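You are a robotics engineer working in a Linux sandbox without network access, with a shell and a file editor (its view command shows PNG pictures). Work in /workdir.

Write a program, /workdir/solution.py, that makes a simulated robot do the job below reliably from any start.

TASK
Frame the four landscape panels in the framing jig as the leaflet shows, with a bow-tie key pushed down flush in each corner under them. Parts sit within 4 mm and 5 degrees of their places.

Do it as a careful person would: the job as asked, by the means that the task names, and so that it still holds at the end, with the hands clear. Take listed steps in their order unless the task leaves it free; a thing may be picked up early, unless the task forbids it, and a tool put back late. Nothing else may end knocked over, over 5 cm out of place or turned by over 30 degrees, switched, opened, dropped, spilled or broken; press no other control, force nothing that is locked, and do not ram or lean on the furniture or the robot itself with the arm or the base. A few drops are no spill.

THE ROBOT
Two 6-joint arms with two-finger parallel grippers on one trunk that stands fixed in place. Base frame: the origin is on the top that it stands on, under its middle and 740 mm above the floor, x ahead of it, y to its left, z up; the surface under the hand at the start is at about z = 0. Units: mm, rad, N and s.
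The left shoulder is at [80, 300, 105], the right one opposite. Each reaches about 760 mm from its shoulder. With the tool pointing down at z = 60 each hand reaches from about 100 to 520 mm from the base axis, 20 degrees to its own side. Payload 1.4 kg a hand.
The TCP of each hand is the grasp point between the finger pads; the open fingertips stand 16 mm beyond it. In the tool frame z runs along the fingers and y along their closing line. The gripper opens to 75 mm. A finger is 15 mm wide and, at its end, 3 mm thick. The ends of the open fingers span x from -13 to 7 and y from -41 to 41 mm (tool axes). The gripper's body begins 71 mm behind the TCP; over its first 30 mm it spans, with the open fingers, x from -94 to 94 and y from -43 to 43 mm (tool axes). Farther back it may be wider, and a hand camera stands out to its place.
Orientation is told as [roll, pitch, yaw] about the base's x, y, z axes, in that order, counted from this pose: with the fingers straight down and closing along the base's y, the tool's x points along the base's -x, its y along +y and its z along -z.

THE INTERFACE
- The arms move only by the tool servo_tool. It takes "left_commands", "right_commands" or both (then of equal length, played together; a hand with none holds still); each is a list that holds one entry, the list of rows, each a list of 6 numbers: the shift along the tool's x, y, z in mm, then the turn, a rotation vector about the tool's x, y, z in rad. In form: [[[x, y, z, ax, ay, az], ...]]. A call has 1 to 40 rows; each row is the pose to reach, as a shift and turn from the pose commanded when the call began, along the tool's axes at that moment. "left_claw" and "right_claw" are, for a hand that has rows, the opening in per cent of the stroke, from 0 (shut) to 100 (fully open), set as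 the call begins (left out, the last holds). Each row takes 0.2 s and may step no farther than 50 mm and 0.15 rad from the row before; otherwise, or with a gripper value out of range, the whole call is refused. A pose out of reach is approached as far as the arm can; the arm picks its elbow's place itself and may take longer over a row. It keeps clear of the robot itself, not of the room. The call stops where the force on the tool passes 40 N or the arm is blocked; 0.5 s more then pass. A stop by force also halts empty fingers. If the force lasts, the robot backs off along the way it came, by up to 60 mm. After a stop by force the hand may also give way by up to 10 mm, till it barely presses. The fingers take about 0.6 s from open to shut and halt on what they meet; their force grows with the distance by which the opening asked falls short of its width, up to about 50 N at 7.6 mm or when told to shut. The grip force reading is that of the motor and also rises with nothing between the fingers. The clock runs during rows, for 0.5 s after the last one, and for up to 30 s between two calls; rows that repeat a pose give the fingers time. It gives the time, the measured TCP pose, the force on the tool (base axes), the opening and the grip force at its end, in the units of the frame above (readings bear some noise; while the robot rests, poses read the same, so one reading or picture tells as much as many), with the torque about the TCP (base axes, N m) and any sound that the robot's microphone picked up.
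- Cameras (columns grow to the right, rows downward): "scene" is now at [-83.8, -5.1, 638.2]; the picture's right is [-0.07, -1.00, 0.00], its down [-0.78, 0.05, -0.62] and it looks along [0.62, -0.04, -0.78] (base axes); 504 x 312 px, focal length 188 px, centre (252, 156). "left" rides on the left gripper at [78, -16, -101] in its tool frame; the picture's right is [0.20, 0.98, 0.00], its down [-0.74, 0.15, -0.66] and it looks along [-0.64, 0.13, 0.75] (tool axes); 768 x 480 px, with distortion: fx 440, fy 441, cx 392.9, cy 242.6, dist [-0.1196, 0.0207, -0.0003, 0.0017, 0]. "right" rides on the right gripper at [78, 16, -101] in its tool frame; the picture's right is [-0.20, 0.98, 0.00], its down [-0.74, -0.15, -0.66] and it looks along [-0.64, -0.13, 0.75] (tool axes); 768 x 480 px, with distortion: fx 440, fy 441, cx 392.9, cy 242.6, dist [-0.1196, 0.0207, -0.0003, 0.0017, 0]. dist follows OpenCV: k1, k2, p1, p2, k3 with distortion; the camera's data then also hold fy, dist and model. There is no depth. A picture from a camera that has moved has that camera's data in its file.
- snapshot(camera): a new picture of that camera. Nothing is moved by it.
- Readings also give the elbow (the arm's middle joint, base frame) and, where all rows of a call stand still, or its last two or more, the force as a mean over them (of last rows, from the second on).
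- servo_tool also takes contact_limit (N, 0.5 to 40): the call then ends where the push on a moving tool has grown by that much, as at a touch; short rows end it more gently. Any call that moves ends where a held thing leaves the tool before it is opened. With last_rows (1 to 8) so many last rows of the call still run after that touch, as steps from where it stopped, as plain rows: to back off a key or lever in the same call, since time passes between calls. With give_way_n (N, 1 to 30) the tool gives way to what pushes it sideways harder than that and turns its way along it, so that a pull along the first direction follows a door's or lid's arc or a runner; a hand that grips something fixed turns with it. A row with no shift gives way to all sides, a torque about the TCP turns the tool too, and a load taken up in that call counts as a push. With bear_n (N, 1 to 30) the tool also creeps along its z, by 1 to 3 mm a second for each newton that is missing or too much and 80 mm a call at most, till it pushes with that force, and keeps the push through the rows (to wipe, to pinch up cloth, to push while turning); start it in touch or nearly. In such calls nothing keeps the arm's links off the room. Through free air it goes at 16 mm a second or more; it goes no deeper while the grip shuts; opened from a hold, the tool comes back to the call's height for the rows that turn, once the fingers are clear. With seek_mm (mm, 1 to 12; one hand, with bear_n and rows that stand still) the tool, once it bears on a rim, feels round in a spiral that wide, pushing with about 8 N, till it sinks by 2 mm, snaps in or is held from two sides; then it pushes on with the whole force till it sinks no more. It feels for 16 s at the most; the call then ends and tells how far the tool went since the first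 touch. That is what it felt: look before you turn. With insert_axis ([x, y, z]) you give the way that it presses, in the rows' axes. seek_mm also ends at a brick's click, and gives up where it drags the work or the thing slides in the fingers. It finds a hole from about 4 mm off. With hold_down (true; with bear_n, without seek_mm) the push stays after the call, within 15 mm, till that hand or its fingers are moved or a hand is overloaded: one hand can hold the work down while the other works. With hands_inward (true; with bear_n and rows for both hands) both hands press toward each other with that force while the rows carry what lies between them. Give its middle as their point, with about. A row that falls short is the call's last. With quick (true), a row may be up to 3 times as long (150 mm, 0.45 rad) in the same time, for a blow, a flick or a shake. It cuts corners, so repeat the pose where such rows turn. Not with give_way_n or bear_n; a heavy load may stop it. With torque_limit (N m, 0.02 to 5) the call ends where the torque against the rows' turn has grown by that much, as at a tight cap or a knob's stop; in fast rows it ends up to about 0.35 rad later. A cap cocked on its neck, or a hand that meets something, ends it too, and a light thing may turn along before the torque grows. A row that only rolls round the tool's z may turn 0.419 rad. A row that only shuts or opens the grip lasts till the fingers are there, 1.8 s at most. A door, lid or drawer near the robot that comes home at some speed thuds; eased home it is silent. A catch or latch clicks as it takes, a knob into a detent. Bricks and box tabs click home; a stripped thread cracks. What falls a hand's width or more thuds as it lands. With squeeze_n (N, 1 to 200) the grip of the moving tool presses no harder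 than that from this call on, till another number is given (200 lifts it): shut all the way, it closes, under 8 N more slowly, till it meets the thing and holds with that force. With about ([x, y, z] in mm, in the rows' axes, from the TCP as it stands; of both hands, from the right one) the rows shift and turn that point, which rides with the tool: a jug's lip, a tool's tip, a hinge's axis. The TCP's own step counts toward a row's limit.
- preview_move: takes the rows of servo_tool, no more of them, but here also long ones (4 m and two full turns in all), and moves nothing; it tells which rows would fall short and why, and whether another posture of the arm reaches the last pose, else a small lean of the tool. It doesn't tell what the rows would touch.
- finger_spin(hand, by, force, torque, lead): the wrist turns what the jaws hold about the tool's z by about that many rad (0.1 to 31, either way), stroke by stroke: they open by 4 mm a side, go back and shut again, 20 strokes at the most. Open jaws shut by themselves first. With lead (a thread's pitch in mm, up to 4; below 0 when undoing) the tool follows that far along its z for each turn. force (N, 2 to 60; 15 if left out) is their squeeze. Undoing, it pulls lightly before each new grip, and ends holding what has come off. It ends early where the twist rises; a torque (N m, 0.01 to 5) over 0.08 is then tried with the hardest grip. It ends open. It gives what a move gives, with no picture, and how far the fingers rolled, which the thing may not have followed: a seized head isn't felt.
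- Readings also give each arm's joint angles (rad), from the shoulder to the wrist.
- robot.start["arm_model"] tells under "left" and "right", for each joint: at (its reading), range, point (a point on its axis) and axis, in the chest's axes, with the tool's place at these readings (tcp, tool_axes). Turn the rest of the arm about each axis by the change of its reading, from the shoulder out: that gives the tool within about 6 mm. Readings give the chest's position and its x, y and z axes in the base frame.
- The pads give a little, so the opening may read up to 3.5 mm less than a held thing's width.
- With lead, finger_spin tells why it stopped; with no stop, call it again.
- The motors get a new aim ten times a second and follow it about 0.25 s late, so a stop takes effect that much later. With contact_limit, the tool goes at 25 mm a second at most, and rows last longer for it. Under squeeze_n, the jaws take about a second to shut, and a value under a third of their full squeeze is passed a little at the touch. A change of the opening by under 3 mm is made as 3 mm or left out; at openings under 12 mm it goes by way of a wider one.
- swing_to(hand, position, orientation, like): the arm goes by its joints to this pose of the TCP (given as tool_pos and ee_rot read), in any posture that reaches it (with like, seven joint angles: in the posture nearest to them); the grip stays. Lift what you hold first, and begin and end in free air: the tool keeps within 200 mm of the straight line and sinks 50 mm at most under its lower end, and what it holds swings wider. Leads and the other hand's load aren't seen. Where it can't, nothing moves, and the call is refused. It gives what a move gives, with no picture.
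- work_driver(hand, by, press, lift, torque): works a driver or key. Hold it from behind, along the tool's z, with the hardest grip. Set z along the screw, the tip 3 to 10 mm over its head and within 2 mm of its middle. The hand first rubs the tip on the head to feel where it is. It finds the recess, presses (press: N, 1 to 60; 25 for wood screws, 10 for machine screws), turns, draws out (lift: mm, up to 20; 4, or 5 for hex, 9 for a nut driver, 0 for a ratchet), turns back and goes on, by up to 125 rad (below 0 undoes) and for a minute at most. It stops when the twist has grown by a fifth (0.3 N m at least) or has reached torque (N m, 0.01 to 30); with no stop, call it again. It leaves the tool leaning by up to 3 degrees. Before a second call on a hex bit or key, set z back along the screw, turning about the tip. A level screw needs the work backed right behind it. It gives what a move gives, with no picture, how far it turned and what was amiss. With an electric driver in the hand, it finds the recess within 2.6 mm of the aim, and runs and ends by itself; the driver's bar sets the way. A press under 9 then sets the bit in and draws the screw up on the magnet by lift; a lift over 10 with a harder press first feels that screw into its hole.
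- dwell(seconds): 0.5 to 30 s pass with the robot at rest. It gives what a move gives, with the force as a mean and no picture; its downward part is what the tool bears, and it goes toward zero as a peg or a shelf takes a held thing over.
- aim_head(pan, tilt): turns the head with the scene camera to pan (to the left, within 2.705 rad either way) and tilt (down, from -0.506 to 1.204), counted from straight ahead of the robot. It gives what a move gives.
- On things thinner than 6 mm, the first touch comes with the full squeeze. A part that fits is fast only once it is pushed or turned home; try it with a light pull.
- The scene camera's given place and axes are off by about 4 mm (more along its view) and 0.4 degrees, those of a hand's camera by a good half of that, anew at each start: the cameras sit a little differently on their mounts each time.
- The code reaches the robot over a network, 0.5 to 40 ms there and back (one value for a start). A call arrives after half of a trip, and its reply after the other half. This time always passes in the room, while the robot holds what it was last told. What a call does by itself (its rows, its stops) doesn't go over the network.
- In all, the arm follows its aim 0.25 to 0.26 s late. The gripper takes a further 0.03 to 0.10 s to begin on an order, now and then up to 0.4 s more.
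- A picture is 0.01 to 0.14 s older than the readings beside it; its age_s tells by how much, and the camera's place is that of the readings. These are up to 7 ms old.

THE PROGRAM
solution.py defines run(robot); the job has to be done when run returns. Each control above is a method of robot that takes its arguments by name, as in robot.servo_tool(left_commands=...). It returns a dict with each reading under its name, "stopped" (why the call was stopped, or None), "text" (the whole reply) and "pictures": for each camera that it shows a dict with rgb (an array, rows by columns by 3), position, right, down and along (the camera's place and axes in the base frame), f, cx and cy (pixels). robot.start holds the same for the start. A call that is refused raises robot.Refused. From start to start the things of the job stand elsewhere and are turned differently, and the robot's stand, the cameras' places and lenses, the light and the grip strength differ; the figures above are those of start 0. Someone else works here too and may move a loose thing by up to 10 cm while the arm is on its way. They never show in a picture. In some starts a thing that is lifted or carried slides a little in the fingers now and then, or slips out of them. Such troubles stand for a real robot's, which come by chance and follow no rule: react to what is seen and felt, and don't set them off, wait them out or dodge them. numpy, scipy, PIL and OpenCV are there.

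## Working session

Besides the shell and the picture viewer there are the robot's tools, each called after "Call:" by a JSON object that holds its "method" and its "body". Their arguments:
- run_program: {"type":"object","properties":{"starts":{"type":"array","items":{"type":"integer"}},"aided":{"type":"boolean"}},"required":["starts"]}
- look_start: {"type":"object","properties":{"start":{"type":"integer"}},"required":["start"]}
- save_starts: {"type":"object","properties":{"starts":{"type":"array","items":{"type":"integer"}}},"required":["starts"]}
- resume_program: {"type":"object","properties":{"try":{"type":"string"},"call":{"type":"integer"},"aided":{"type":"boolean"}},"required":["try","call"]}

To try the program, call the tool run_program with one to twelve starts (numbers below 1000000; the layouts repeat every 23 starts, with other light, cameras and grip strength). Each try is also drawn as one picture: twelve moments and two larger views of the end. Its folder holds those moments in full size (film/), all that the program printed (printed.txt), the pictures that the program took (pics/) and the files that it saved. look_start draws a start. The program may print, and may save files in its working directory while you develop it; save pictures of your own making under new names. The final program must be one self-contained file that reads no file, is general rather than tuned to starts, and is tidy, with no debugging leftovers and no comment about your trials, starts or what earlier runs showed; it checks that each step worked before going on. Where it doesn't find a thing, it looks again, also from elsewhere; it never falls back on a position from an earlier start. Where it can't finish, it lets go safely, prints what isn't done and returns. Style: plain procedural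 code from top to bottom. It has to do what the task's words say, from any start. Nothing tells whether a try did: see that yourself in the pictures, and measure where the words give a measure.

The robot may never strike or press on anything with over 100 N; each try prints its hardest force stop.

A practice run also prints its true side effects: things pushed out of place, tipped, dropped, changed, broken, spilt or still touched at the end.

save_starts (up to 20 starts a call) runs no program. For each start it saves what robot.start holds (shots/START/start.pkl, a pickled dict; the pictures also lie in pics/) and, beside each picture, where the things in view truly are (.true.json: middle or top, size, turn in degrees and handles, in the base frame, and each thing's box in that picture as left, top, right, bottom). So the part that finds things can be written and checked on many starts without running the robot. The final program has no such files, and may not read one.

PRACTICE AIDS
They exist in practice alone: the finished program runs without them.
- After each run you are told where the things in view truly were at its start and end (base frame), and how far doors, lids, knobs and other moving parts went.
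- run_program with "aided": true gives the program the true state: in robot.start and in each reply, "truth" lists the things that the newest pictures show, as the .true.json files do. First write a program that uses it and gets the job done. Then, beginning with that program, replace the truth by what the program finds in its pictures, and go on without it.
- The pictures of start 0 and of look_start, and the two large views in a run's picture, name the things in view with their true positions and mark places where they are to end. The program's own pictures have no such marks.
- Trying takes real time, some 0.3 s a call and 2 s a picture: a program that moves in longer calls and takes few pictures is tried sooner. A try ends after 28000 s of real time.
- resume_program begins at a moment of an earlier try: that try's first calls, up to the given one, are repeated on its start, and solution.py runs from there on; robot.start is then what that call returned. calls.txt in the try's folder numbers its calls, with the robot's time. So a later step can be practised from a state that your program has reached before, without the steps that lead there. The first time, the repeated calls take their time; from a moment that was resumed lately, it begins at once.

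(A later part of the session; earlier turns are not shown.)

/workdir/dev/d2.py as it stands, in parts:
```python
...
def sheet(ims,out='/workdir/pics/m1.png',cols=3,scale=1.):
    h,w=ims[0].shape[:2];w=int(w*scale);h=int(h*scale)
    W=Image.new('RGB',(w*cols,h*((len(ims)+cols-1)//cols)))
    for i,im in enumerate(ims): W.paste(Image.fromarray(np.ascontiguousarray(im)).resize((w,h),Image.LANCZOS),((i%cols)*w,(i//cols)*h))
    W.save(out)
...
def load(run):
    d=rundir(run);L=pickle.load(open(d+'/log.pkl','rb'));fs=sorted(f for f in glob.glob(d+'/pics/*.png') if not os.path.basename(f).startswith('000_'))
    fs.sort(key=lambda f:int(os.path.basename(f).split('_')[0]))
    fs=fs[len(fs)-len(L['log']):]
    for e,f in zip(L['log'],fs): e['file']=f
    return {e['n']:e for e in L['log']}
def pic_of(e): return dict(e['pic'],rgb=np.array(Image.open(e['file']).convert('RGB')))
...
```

Call:
{"method": "run_program", "body": {"starts": [23,30,32,35,36,33,44,26,34,41], "aided": true}}

```text
start 23: the program ran to its end; ended at 47 s after 28 calls; force stops 0; side effects: none; picture: runs/011_start23/film.png
truly, at the start (base frame, mm): framing jig middle [287.0, -130.0, 13.0], turned 3.0 degrees; long frame rail middle [319.0, 79.0, 27.0], turned -2.0 degrees; short frame rail middle [470.0, 271.0, 27.0], turned -86.0 degrees; bow-tie key middle [187.0, 156.0, 16.0], turned 151.0 degrees; bow-tie key middle [162.0, 295.0, 13.0], turned -174.0 degrees; long frame rail middle [312.0, -390.0, 27.0], turned 178.0 degrees; short frame rail middle [426.0, -547.0, 27.0], turned 88.0 degrees; bow-tie key middle [119.0, -528.0, 7.0], turned -81.0 degrees; green landscape panel middle [343.0, -534.0, 21.0], turned 175.0 degrees; yellow landscape panel middle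 [276.0, 312.0, 21.0], turned 179.0 degrees; orange landscape panel middle [246.0, -591.0, 21.0], turned -5.0 degrees; blue landscape panel middle [360.0, 221.0, 21.0], turned 1.0 degrees; moulding board middle [323.0, 192.0, 5.0], turned -92.0 degrees; framing leaflet middle [628.0, -279.0, 133.0], turned -92.0 degrees; picture board middle [309.0, -504.0, 5.0], turned -92.0 degrees; paint pail middle [778.0, 307.0, 88.0], turned 12.0 degrees
truly, at the end (base frame, mm): framing jig middle [287.0, -130.0, 13.0], turned 3.0 degrees; long frame rail middle [319.0, 79.0, 27.0], turned -2.0 degrees; short frame rail middle [470.0, 271.0, 27.0], turned -86.0 degrees; bow-tie key middle [187.0, 156.0, 16.0], turned 151.0 degrees; bow-tie key middle [162.0, 295.0, 13.0], turned -174.0 degrees; long frame rail middle [312.0, -390.0, 27.0], turned 178.0 degrees; short frame rail middle [426.0, -547.0, 27.0], turned 88.0 degrees; bow-tie key middle [190.0, -437.0, 16.0], turned 70.0 degrees; bow-tie key middle [119.0, -528.0, 7.0], turned -81.0 degrees; green landscape panel middle [343.0, -534.0, 21.0], turned 175.0 degrees; yellow landscape panel middle [276.0, 312.0, 21.0], turned 179.0 degrees; orange landscape panel middle [246.0, -591.0, 21.0], turned -5.0 degrees; blue landscape panel middle [360.0, 221.0, 21.0], turned 1.0 degrees; picture board middle [309.0, -504.0, 5.0], turned -92.0 degrees
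sim 47 s, real 42 s, calls 28

start 30: the program ran to its end; ended at 45 s after 28 calls; force stops 0; side effects: none; picture: runs/011_start30/film.png
truly, at the start (base frame, mm): framing jig middle [315.0, -100.0, 13.0], turned -90.0 degrees; long frame rail middle [324.0, 118.0, 27.0], turned 4.0 degrees; short frame rail middle [432.0, 279.0, 27.0], turned 94.0 degrees; bow-tie key middle [132.0, 40.0, 7.0], turned -54.0 degrees; bow-tie key middle [187.0, 344.0, 16.0], turned -90.0 degrees; long frame rail middle [318.0, -323.0, 27.0], turned -177.0 degrees; short frame rail middle [443.0, -471.0, 27.0], turned 93.0 degrees; bow-tie key middle [346.0, -588.0, 13.0], turned 114.0 degrees; bow-tie key middle [143.0, -509.0, 7.0], turned 95.0 degrees; green landscape panel middle [363.0, -446.0, 21.0], turned 170.0 degrees; yellow landscape panel middle [267.0, 259.0, 21.0], turned 3.0 degrees; orange landscape panel middle [276.0, -469.0, 21.0], turned -176.0 degrees; blue landscape panel middle [350.0, 264.0, 21.0], turned 7.0 degrees; moulding board middle [317.0, 232.0, 5.0], turned -86.0 degrees; picture board middle [323.0, -437.0, 5.0], turned -87.0 degrees; paint pail middle [778.0, 357.0, 88.0], turned 12.0 degrees
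truly, at the end (base frame, mm): framing jig middle [315.0, -100.0, 13.0], turned -90.0 degrees; long frame rail middle [324.0, 118.0, 27.0], turned 4.0 degrees; short frame rail middle [432.0, 279.0, 27.0], turned 94.0 degrees; bow-tie key middle [132.0, 40.0, 7.0], turned -54.0 degrees; bow-tie key middle [187.0, 344.0, 16.0], turned -90.0 degrees; long frame rail middle [318.0, -323.0, 27.0], turned -177.0 degrees; short frame rail middle [443.0, -471.0, 27.0], turned 93.0 degrees; bow-tie key middle [143.0, -509.0, 7.0], turned 95.0 degrees; green landscape panel middle [363.0, -446.0, 21.0], turned 170.0 degrees; yellow landscape panel middle [267.0, 259.0, 21.0], turned 3.0 degrees; orange landscape panel middle [276.0, -469.0, 21.0], turned -176.0 degrees; blue landscape panel middle [350.0, 264.0, 21.0], turned 7.0 degrees; picture board middle [323.0, -437.0, 5.0], turned -87.0 degrees
sim 45 s, real 40 s, calls 28

start 32: the program ran to its end; ended at 47 s after 28 calls; force stops 0; side effects: none; picture: runs/011_start32/film.png
truly, at the start (base frame, mm): framing jig middle [315.0, -150.0, 13.0], turned -90.0 degrees; long frame rail middle [315.0, 66.0, 27.0], turned 0.0 degrees; short frame rail middle [491.0, 215.0, 24.0], turned -135.0 degrees; bow-tie key middle [143.0, -40.0, 7.0], turned -18.0 degrees; bow-tie key middle [165.0, 306.0, 16.0], turned -179.0 degrees; long frame rail middle [315.0, -366.0, 27.0], turned -180.0 degrees; short frame rail middle [442.0, -556.0, 27.0], turned -76.0 degrees; bow-tie key middle [153.0, -475.0, 13.0], turned 24.0 degrees; bow-tie key middle [196.0, -600.0, 16.0], turned -7.0 degrees; green landscape panel middle [350.0, -510.0, 21.0], turned 177.0 degrees; yellow landscape panel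 middle [249.0, 197.0, 21.0], turned 171.0 degrees; orange landscape panel middle [267.0, -510.0, 21.0], turned -179.0 degrees; blue landscape panel middle [350.0, 210.0, 21.0], turned 3.0 degrees; moulding board middle [315.0, 180.0, 5.0], turned -90.0 degrees; framing leaflet middle [600.0, -311.0, 133.0], turned -90.0 degrees; picture board middle [315.0, -480.0, 5.0], turned -90.0 degrees
truly, at the end (base frame, mm): framing jig middle [315.0, -150.0, 13.0], turned -90.0 degrees; long frame rail middle [315.0, 66.0, 27.0], turned 0.0 degrees; short frame rail middle [491.0, 215.0, 24.0], turned -135.0 degrees; bow-tie key middle [143.0, -40.0, 7.0], turned -18.0 degrees; bow-tie key middle [165.0, 306.0, 16.0], turned -179.0 degrees; long frame rail middle [315.0, -366.0, 27.0], turned -180.0 degrees; short frame rail middle [442.0, -556.0, 27.0], turned -76.0 degrees; bow-tie key middle [153.0, -475.0, 13.0], turned 24.0 degrees; bow-tie key middle [196.0, -600.0, 16.0], turned -7.0 degrees; green landscape panel middle [350.0, -510.0, 21.0], turned 177.0 degrees; yellow landscape panel middle [249.0, 197.0, 21.0], turned 171.0 degrees; orange landscape panel middle [267.0, -510.0, 21.0], turned -179.0 degrees; blue landscape panel middle [350.0, 210.0, 21.0], turned 3.0 degrees; picture board middle [315.0, -480.0, 5.0], turned -90.0 degrees
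sim 47 s, real 40 s, calls 28

start 35: the program ran to its end; ended at 45 s after 28 calls; force stops 0; side effects: none; picture: runs/011_start35/film.png
truly, at the start (base frame, mm): framing jig middle [315.0, -100.0, 13.0], turned -90.0 degrees; long frame rail middle [430.0, 130.0, 27.0], turned -178.0 degrees; short frame rail middle [481.0, 302.0, 25.0], turned 89.0 degrees; bow-tie key middle [151.0, 46.0, 7.0], turned 69.0 degrees; bow-tie key middle [167.0, 300.0, 16.0], turned 3.0 degrees; long frame rail middle [315.0, -316.0, 27.0], turned -180.0 degrees; short frame rail middle [451.0, -471.0, 27.0], turned 90.0 degrees; bow-tie key middle [206.0, -418.0, 16.0], turned 73.0 degrees; bow-tie key middle [142.0, -484.0, 7.0], turned -40.0 degrees; green landscape panel middle [350.0, -460.0, 21.0], turned 177.0 degrees; yellow landscape panel middle [267.0, 260.0, 21.0], turned -1.0 degrees; orange landscape panel middle [267.0, -460.0, 21.0], turned -179.0 degrees; blue landscape panel middle [350.0, 260.0, 21.0], turned 3.0 degrees; moulding board middle [315.0, 230.0, 5.0], turned -90.0 degrees; picture board middle [315.0, -430.0, 5.0], turned -90.0 degrees; paint pail middle [778.0, 357.0, 88.0], turned 12.0 degrees
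truly, at the end (base frame, mm): framing jig middle [315.0, -100.0, 13.0], turned -90.0 degrees; long frame rail middle [430.0, 130.0, 27.0], turned -178.0 degrees; short frame rail middle [481.0, 302.0, 25.0], turned 89.0 degrees; bow-tie key middle [151.0, 46.0, 7.0], turned 69.0 degrees; bow-tie key middle [167.0, 300.0, 16.0], turned 3.0 degrees; long frame rail middle [315.0, -316.0, 27.0], turned -180.0 degrees; short frame rail middle [451.0, -471.0, 27.0], turned 90.0 degrees; bow-tie key middle [206.0, -418.0, 16.0], turned 73.0 degrees; bow-tie key middle [142.0, -484.0, 7.0], turned -40.0 degrees; green landscape panel middle [350.0, -460.0, 21.0], turned 177.0 degrees; yellow landscape panel middle [267.0, 260.0, 21.0], turned -1.0 degrees; orange landscape panel middle [267.0, -460.0, 21.0], turned -179.0 degrees; blue landscape panel middle [350.0, 260.0, 21.0], turned 3.0 degrees; picture board middle [315.0, -430.0, 5.0], turned -90.0 degrees
sim 45 s, real 36 s, calls 28

start 36: the program ran to its end; ended at 47 s after 28 calls; force stops 0; side effects: none; picture: runs/011_start36/film.png
truly, at the start (base frame, mm): framing jig middle [315.0, -100.0, 13.0], turned -90.0 degrees; long frame rail middle [315.0, 116.0, 27.0], turned 0.0 degrees; short frame rail middle [433.0, 270.0, 27.0], turned 90.0 degrees; bow-tie key middle [153.0, 33.0, 7.0], turned -27.0 degrees; bow-tie key middle [154.0, 301.0, 13.0], turned 136.0 degrees; long frame rail middle [295.0, -322.0, 27.0], turned 178.0 degrees; short frame rail middle [409.0, -479.0, 27.0], turned 88.0 degrees; bow-tie key middle [286.0, -594.0, 7.0], turned 7.0 degrees; bow-tie key middle [152.0, -554.0, 16.0], turned -151.0 degrees; green landscape panel middle [326.0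, -467.0, 21.0], turned 175.0 degrees; yellow landscape panel middle [267.0, 260.0, 21.0], turned -1.0 degrees; orange landscape panel middle [243.0, -465.0, 21.0], turned 179.0 degrees; blue landscape panel middle [350.0, 260.0, 21.0], turned 3.0 degrees; moulding board middle [315.0, 230.0, 5.0], turned -90.0 degrees; picture board middle [292.0, -436.0, 5.0], turned -92.0 degrees; framing leaflet middle [606.0, -234.0, 133.0], turned -84.0 degrees
truly, at the end (base frame, mm): framing jig middle [315.0, -100.0, 13.0], turned -90.0 degrees; long frame rail middle [315.0, 116.0, 27.0], turned 0.0 degrees; short frame rail middle [433.0, 270.0, 27.0], turned 90.0 degrees; bow-tie key middle [153.0, 33.0, 7.0], turned -27.0 degrees; bow-tie key middle [154.0, 301.0, 13.0], turned 136.0 degrees; long frame rail middle [295.0, -322.0, 27.0], turned 178.0 degrees; short frame rail middle [409.0, -479.0, 27.0], turned 88.0 degrees; bow-tie key middle [286.0, -594.0, 7.0], turned 7.0 degrees; bow-tie key middle [152.0, -554.0, 16.0], turned -151.0 degrees; green landscape panel middle [326.0, -467.0, 21.0], turned 175.0 degrees; yellow landscape panel middle [267.0, 260.0, 21.0], turned -1.0 degrees; orange landscape panel middle [243.0, -465.0, 21.0], turned 179.0 degrees; blue landscape panel middle [350.0, 260.0, 21.0], turned 3.0 degrees; picture board middle [292.0, -436.0, 5.0], turned -92.0 degrees
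sim 47 s, real 45 s, calls 28

start 33: the program ran to its end; ended at 45 s after 28 calls; force stops 0; side effects: none; picture: runs/011_start33/film.png
truly, at the start (base frame, mm): framing jig middle [315.0, -100.0, 13.0], turned -90.0 degrees; long frame rail middle [315.0, 116.0, 27.0], turned 0.0 degrees; short frame rail middle [484.0, 278.0, 25.0], turned -72.0 degrees; bow-tie key middle [155.0, 17.0, 7.0], turned -163.0 degrees; bow-tie key middle [143.0, 296.0, 7.0], turned -158.0 degrees; long frame rail middle [315.0, -316.0, 27.0], turned -180.0 degrees; short frame rail middle [449.0, -539.0, 27.0], turned -89.0 degrees; bow-tie key middle [147.0, -587.0, 7.0], turned 85.0 degrees; green landscape panel middle [361.0, -437.0, 21.0], turned 2.0 degrees; yellow landscape panel middle [269.0, 305.0, 21.0], turned -170.0 degrees; orange landscape panel middle [269.0, -490.0, 21.0], turned -21.0 degrees; blue landscape panel middle [350.0, 260.0, 21.0], turned 3.0 degrees; moulding board middle [315.0, 230.0, 5.0], turned -90.0 degrees; picture board middle [315.0, -430.0, 5.0], turned -90.0 degrees; paint pail middle [778.0, 357.0, 88.0], turned 12.0 degrees; paint pail lid middle [778.0, 357.0, 171.0], turned 12.0 degrees
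truly, at the end (base frame, mm): framing jig middle [315.0, -100.0, 13.0], turned -90.0 degrees; long frame rail middle [315.0, 116.0, 27.0], turned 0.0 degrees; short frame rail middle [484.0, 278.0, 25.0], turned -72.0 degrees; bow-tie key middle [155.0, 17.0, 7.0], turned -163.0 degrees; bow-tie key middle [143.0, 296.0, 7.0], turned -158.0 degrees; long frame rail middle [315.0, -316.0, 27.0], turned -180.0 degrees; short frame rail middle [449.0, -539.0, 27.0], turned -89.0 degrees; bow-tie key middle [167.0, -409.0, 16.0], turned -130.0 degrees; green landscape panel middle [361.0, -437.0, 21.0], turned 2.0 degrees; yellow landscape panel middle [269.0, 305.0, 21.0], turned -170.0 degrees; orange landscape panel middle [269.0, -490.0, 21.0], turned -21.0 degrees; blue landscape panel middle [350.0, 260.0, 21.0], turned 3.0 degrees; picture board middle [315.0, -430.0, 5.0], turned -90.0 degrees
sim 45 s, real 36 s, calls 28

start 44: the program ran to its end; ended at 46 s after 28 calls; force stops 0; side effects: none; picture: runs/011_start44/film.png
truly, at the start (base frame, mm): framing jig middle [315.0, -150.0, 13.0], turned -90.0 degrees; long frame rail middle [315.0, 66.0, 27.0], turned 0.0 degrees; short frame rail middle [476.0, 213.0, 26.0], turned 118.0 degrees; bow-tie key middle [201.0, 113.0, 16.0], turned 13.0 degrees; bow-tie key middle [163.0, 291.0, 16.0], turned 174.0 degrees; long frame rail middle [325.0, -389.0, 27.0], turned 178.0 degrees; short frame rail middle [436.0, -547.0, 27.0], turned 88.0 degrees; bow-tie key middle [172.0, -514.0, 16.0], turned 129.0 degrees; bow-tie key middle [45.0, -551.0, 7.0], turned -7.0 degrees; green landscape panel middle [367.0, -552.0, 21.0], turned 179.0 degrees; yellow landscape panel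 middle [267.0, 210.0, 21.0], turned -1.0 degrees; orange landscape panel middle [277.0, -573.0, 21.0], turned -13.0 degrees; blue landscape panel middle [350.0, 210.0, 21.0], turned 3.0 degrees; moulding board middle [315.0, 180.0, 5.0], turned -90.0 degrees; framing leaflet middle [611.0, -280.0, 133.0], turned -91.0 degrees; picture board middle [320.0, -502.0, 5.0], turned -92.0 degrees
truly, at the end (base frame, mm): framing jig middle [315.0, -150.0, 13.0], turned -90.0 degrees; long frame rail middle [315.0, 66.0, 27.0], turned 0.0 degrees; short frame rail middle [476.0, 213.0, 26.0], turned 118.0 degrees; bow-tie key middle [201.0, 113.0, 16.0], turned 13.0 degrees; bow-tie key middle [163.0, 291.0, 16.0], turned 174.0 degrees; long frame rail middle [325.0, -389.0, 27.0], turned 178.0 degrees; short frame rail middle [436.0, -547.0, 27.0], turned 88.0 degrees; bow-tie key middle [172.0, -514.0, 16.0], turned 129.0 degrees; bow-tie key middle [45.0, -551.0, 7.0], turned -7.0 degrees; green landscape panel middle [367.0, -552.0, 21.0], turned 179.0 degrees; yellow landscape panel middle [267.0, 210.0, 21.0], turned -1.0 degrees; orange landscape panel middle [277.0, -573.0, 21.0], turned -13.0 degrees; blue landscape panel middle [350.0, 210.0, 21.0], turned 3.0 degrees; picture board middle [320.0, -502.0, 5.0], turned -92.0 degrees
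sim 46 s, real 37 s, calls 28

start 26: the program ran to its end; ended at 46 s after 28 calls; force stops 0; side effects: none; picture: runs/011_start26/film.png
truly, at the start (base frame, mm): framing jig middle [315.0, -150.0, 13.0], turned -90.0 degrees; long frame rail middle [315.0, 66.0, 27.0], turned 0.0 degrees; short frame rail middle [433.0, 220.0, 27.0], turned 90.0 degrees; bow-tie key middle [124.0, -29.0, 7.0], turned 63.0 degrees; bow-tie key middle [254.0, 356.0, 7.0], turned 0.0 degrees; long frame rail middle [315.0, -366.0, 27.0], turned 180.0 degrees; short frame rail middle [444.0, -585.0, 27.0], turned 79.0 degrees; bow-tie key middle [316.0, -615.0, 16.0], turned 42.0 degrees; bow-tie key middle [166.0, -590.0, 16.0], turned 126.0 degrees; green landscape panel middle [350.0, -510.0, 21.0], turned 177.0 degrees; yellow landscape panel middle [267.0, 210.0, 21.0], turned -1.0 degrees; orange landscape panel middle [222.0, -480.0, 21.0], turned -41.0 degrees; blue landscape panel middle [350.0, 210.0, 21.0], turned 3.0 degrees; moulding board middle [315.0, 180.0, 5.0], turned -90.0 degrees; framing leaflet middle [613.0, -330.0, 133.0], turned -87.0 degrees; picture board middle [315.0, -480.0, 5.0], turned -90.0 degrees
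truly, at the end (base frame, mm): framing jig middle [315.0, -150.0, 13.0], turned -90.0 degrees; long frame rail middle [315.0, 66.0, 27.0], turned 0.0 degrees; short frame rail middle [433.0, 220.0, 27.0], turned 90.0 degrees; bow-tie key middle [124.0, -29.0, 7.0], turned 63.0 degrees; bow-tie key middle [254.0, 356.0, 7.0], turned 0.0 degrees; long frame rail middle [315.0, -366.0, 27.0], turned 180.0 degrees; short frame rail middle [444.0, -585.0, 27.0], turned 79.0 degrees; bow-tie key middle [316.0, -615.0, 16.0], turned 42.0 degrees; green landscape panel middle [350.0, -510.0, 21.0], turned 177.0 degrees; yellow landscape panel middle [267.0, 210.0, 21.0], turned -1.0 degrees; orange landscape panel middle [222.0, -480.0, 21.0], turned -41.0 degrees; blue landscape panel middle [350.0, 210.0, 21.0], turned 3.0 degrees; picture board middle [315.0, -480.0, 5.0], turned -90.0 degrees
sim 46 s, real 42 s, calls 28

start 34: the program ran to its end; ended at 45 s after 28 calls; force stops 0; side effects: none; picture: runs/011_start34/film.png
truly, at the start (base frame, mm): framing jig middle [276.0, -126.0, 13.0], turned 174.0 degrees; long frame rail middle [306.0, 98.0, 27.0], turned 2.0 degrees; short frame rail middle [447.0, 291.0, 27.0], turned -59.0 degrees; bow-tie key middle [178.0, 172.0, 16.0], turned 11.0 degrees; bow-tie key middle [156.0, 269.0, 16.0], turned -22.0 degrees; long frame rail middle [319.0, -318.0, 27.0], turned 177.0 degrees; short frame rail middle [428.0, -478.0, 27.0], turned 87.0 degrees; bow-tie key middle [178.0, -365.0, 16.0], turned 58.0 degrees; bow-tie key middle [203.0, -557.0, 16.0], turned -128.0 degrees; green landscape panel middle [345.0, -463.0, 21.0], turned 174.0 degrees; yellow landscape panel middle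 [253.0, 240.0, 21.0], turned 1.0 degrees; orange landscape panel middle [216.0, -424.0, 21.0], turned 84.0 degrees; blue landscape panel middle [327.0, 277.0, 21.0], turned 7.0 degrees; moulding board middle [302.0, 212.0, 5.0], turned -88.0 degrees; picture board middle [312.0, -431.0, 5.0], turned -93.0 degrees; paint pail middle [778.0, 357.0, 88.0], turned 12.0 degrees
truly, at the end (base frame, mm): framing jig middle [276.0, -126.0, 13.0], turned 174.0 degrees; long frame rail middle [306.0, 98.0, 27.0], turned 2.0 degrees; short frame rail middle [447.0, 291.0, 27.0], turned -59.0 degrees; bow-tie key middle [178.0, 172.0, 16.0], turned 11.0 degrees; bow-tie key middle [156.0, 269.0, 16.0], turned -22.0 degrees; long frame rail middle [319.0, -318.0, 27.0], turned 177.0 degrees; short frame rail middle [428.0, -478.0, 27.0], turned 87.0 degrees; bow-tie key middle [178.0, -365.0, 16.0], turned 58.0 degrees; bow-tie key middle [203.0, -557.0, 16.0], turned -128.0 degrees; green landscape panel middle [345.0, -463.0, 21.0], turned 174.0 degrees; yellow landscape panel middle [253.0, 240.0, 21.0], turned 1.0 degrees; orange landscape panel middle [216.0, -424.0, 21.0], turned 84.0 degrees; blue landscape panel middle [327.0, 277.0, 21.0], turned 7.0 degrees; picture board middle [312.0, -431.0, 5.0], turned -93.0 degrees
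sim 45 s, real 36 s, calls 28

start 41: the program ran to its end; ended at 46 s after 28 calls; force stops 0; side effects: none; picture: runs/011_start41/film.png
truly, at the start (base frame, mm): framing jig middle [273.0, -128.0, 13.0], turned 176.0 degrees; long frame rail middle [315.0, 66.0, 27.0], turned 0.0 degrees; short frame rail middle [455.0, 243.0, 27.0], turned -76.0 degrees; bow-tie key middle [210.0, 168.0, 16.0], turned 117.0 degrees; bow-tie key middle [185.0, 251.0, 16.0], turned -2.0 degrees; long frame rail middle [320.0, -356.0, 27.0], turned -178.0 degrees; short frame rail middle [445.0, -505.0, 27.0], turned 92.0 degrees; bow-tie key middle [153.0, -506.0, 7.0], turned 98.0 degrees; bow-tie key middle [186.0, -608.0, 16.0], turned 106.0 degrees; green landscape panel middle [307.0, -566.0, 21.0], turned 175.0 degrees; yellow landscape panel middle [267.0, 210.0, 21.0], turned -1.0 degrees; orange landscape panel middle [219.0, -484.0, 21.0], turned -171.0 degrees; blue landscape panel middle [350.0, 210.0, 21.0], turned 3.0 degrees; moulding board middle [315.0, 180.0, 5.0], turned -90.0 degrees; framing leaflet middle [600.0, -280.0, 133.0], turned -90.0 degrees; picture board middle [325.0, -470.0, 5.0], turned -88.0 degrees
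truly, at the end (base frame, mm): framing jig middle [273.0, -128.0, 13.0], turned 176.0 degrees; long frame rail middle [315.0, 66.0, 27.0], turned 0.0 degrees; short frame rail middle [455.0, 243.0, 27.0], turned -76.0 degrees; bow-tie key middle [210.0, 168.0, 16.0], turned 117.0 degrees; bow-tie key middle [185.0, 251.0, 16.0], turned -2.0 degrees; long frame rail middle [320.0, -356.0, 27.0], turned -178.0 degrees; short frame rail middle [445.0, -505.0, 27.0], turned 92.0 degrees; bow-tie key middle [153.0, -506.0, 7.0], turned 98.0 degrees; bow-tie key middle [186.0, -608.0, 16.0], turned 106.0 degrees; green landscape panel middle [307.0, -566.0, 21.0], turned 175.0 degrees; yellow landscape panel middle [267.0, 210.0, 21.0], turned -1.0 degrees; orange landscape panel middle [219.0, -484.0, 21.0], turned -171.0 degrees; blue landscape panel middle [350.0, 210.0, 21.0], turned 3.0 degrees; picture board middle [325.0, -470.0, 5.0], turned -88.0 degrees
sim 46 s, real 40 s, calls 28
```

```bash
cd /workdir && cat > dev/t13.py <<'E'
exec(open('/workdir/dev/d2.py').read())
L=load('011_start'+sys.argv[1]);ims=[]
for n,e in sorted(L.items())[2:]:
    im=pic_of(e)['rgb']
    ims.append(np.array(Image.fromarray(im).resize((768,480))) if e['camera']=='scene' else im[::-1,::-1])
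sheet(ims,cols=3,scale=.6)
E
python3 dev/t13.py 35
```

```text
(no output)
```

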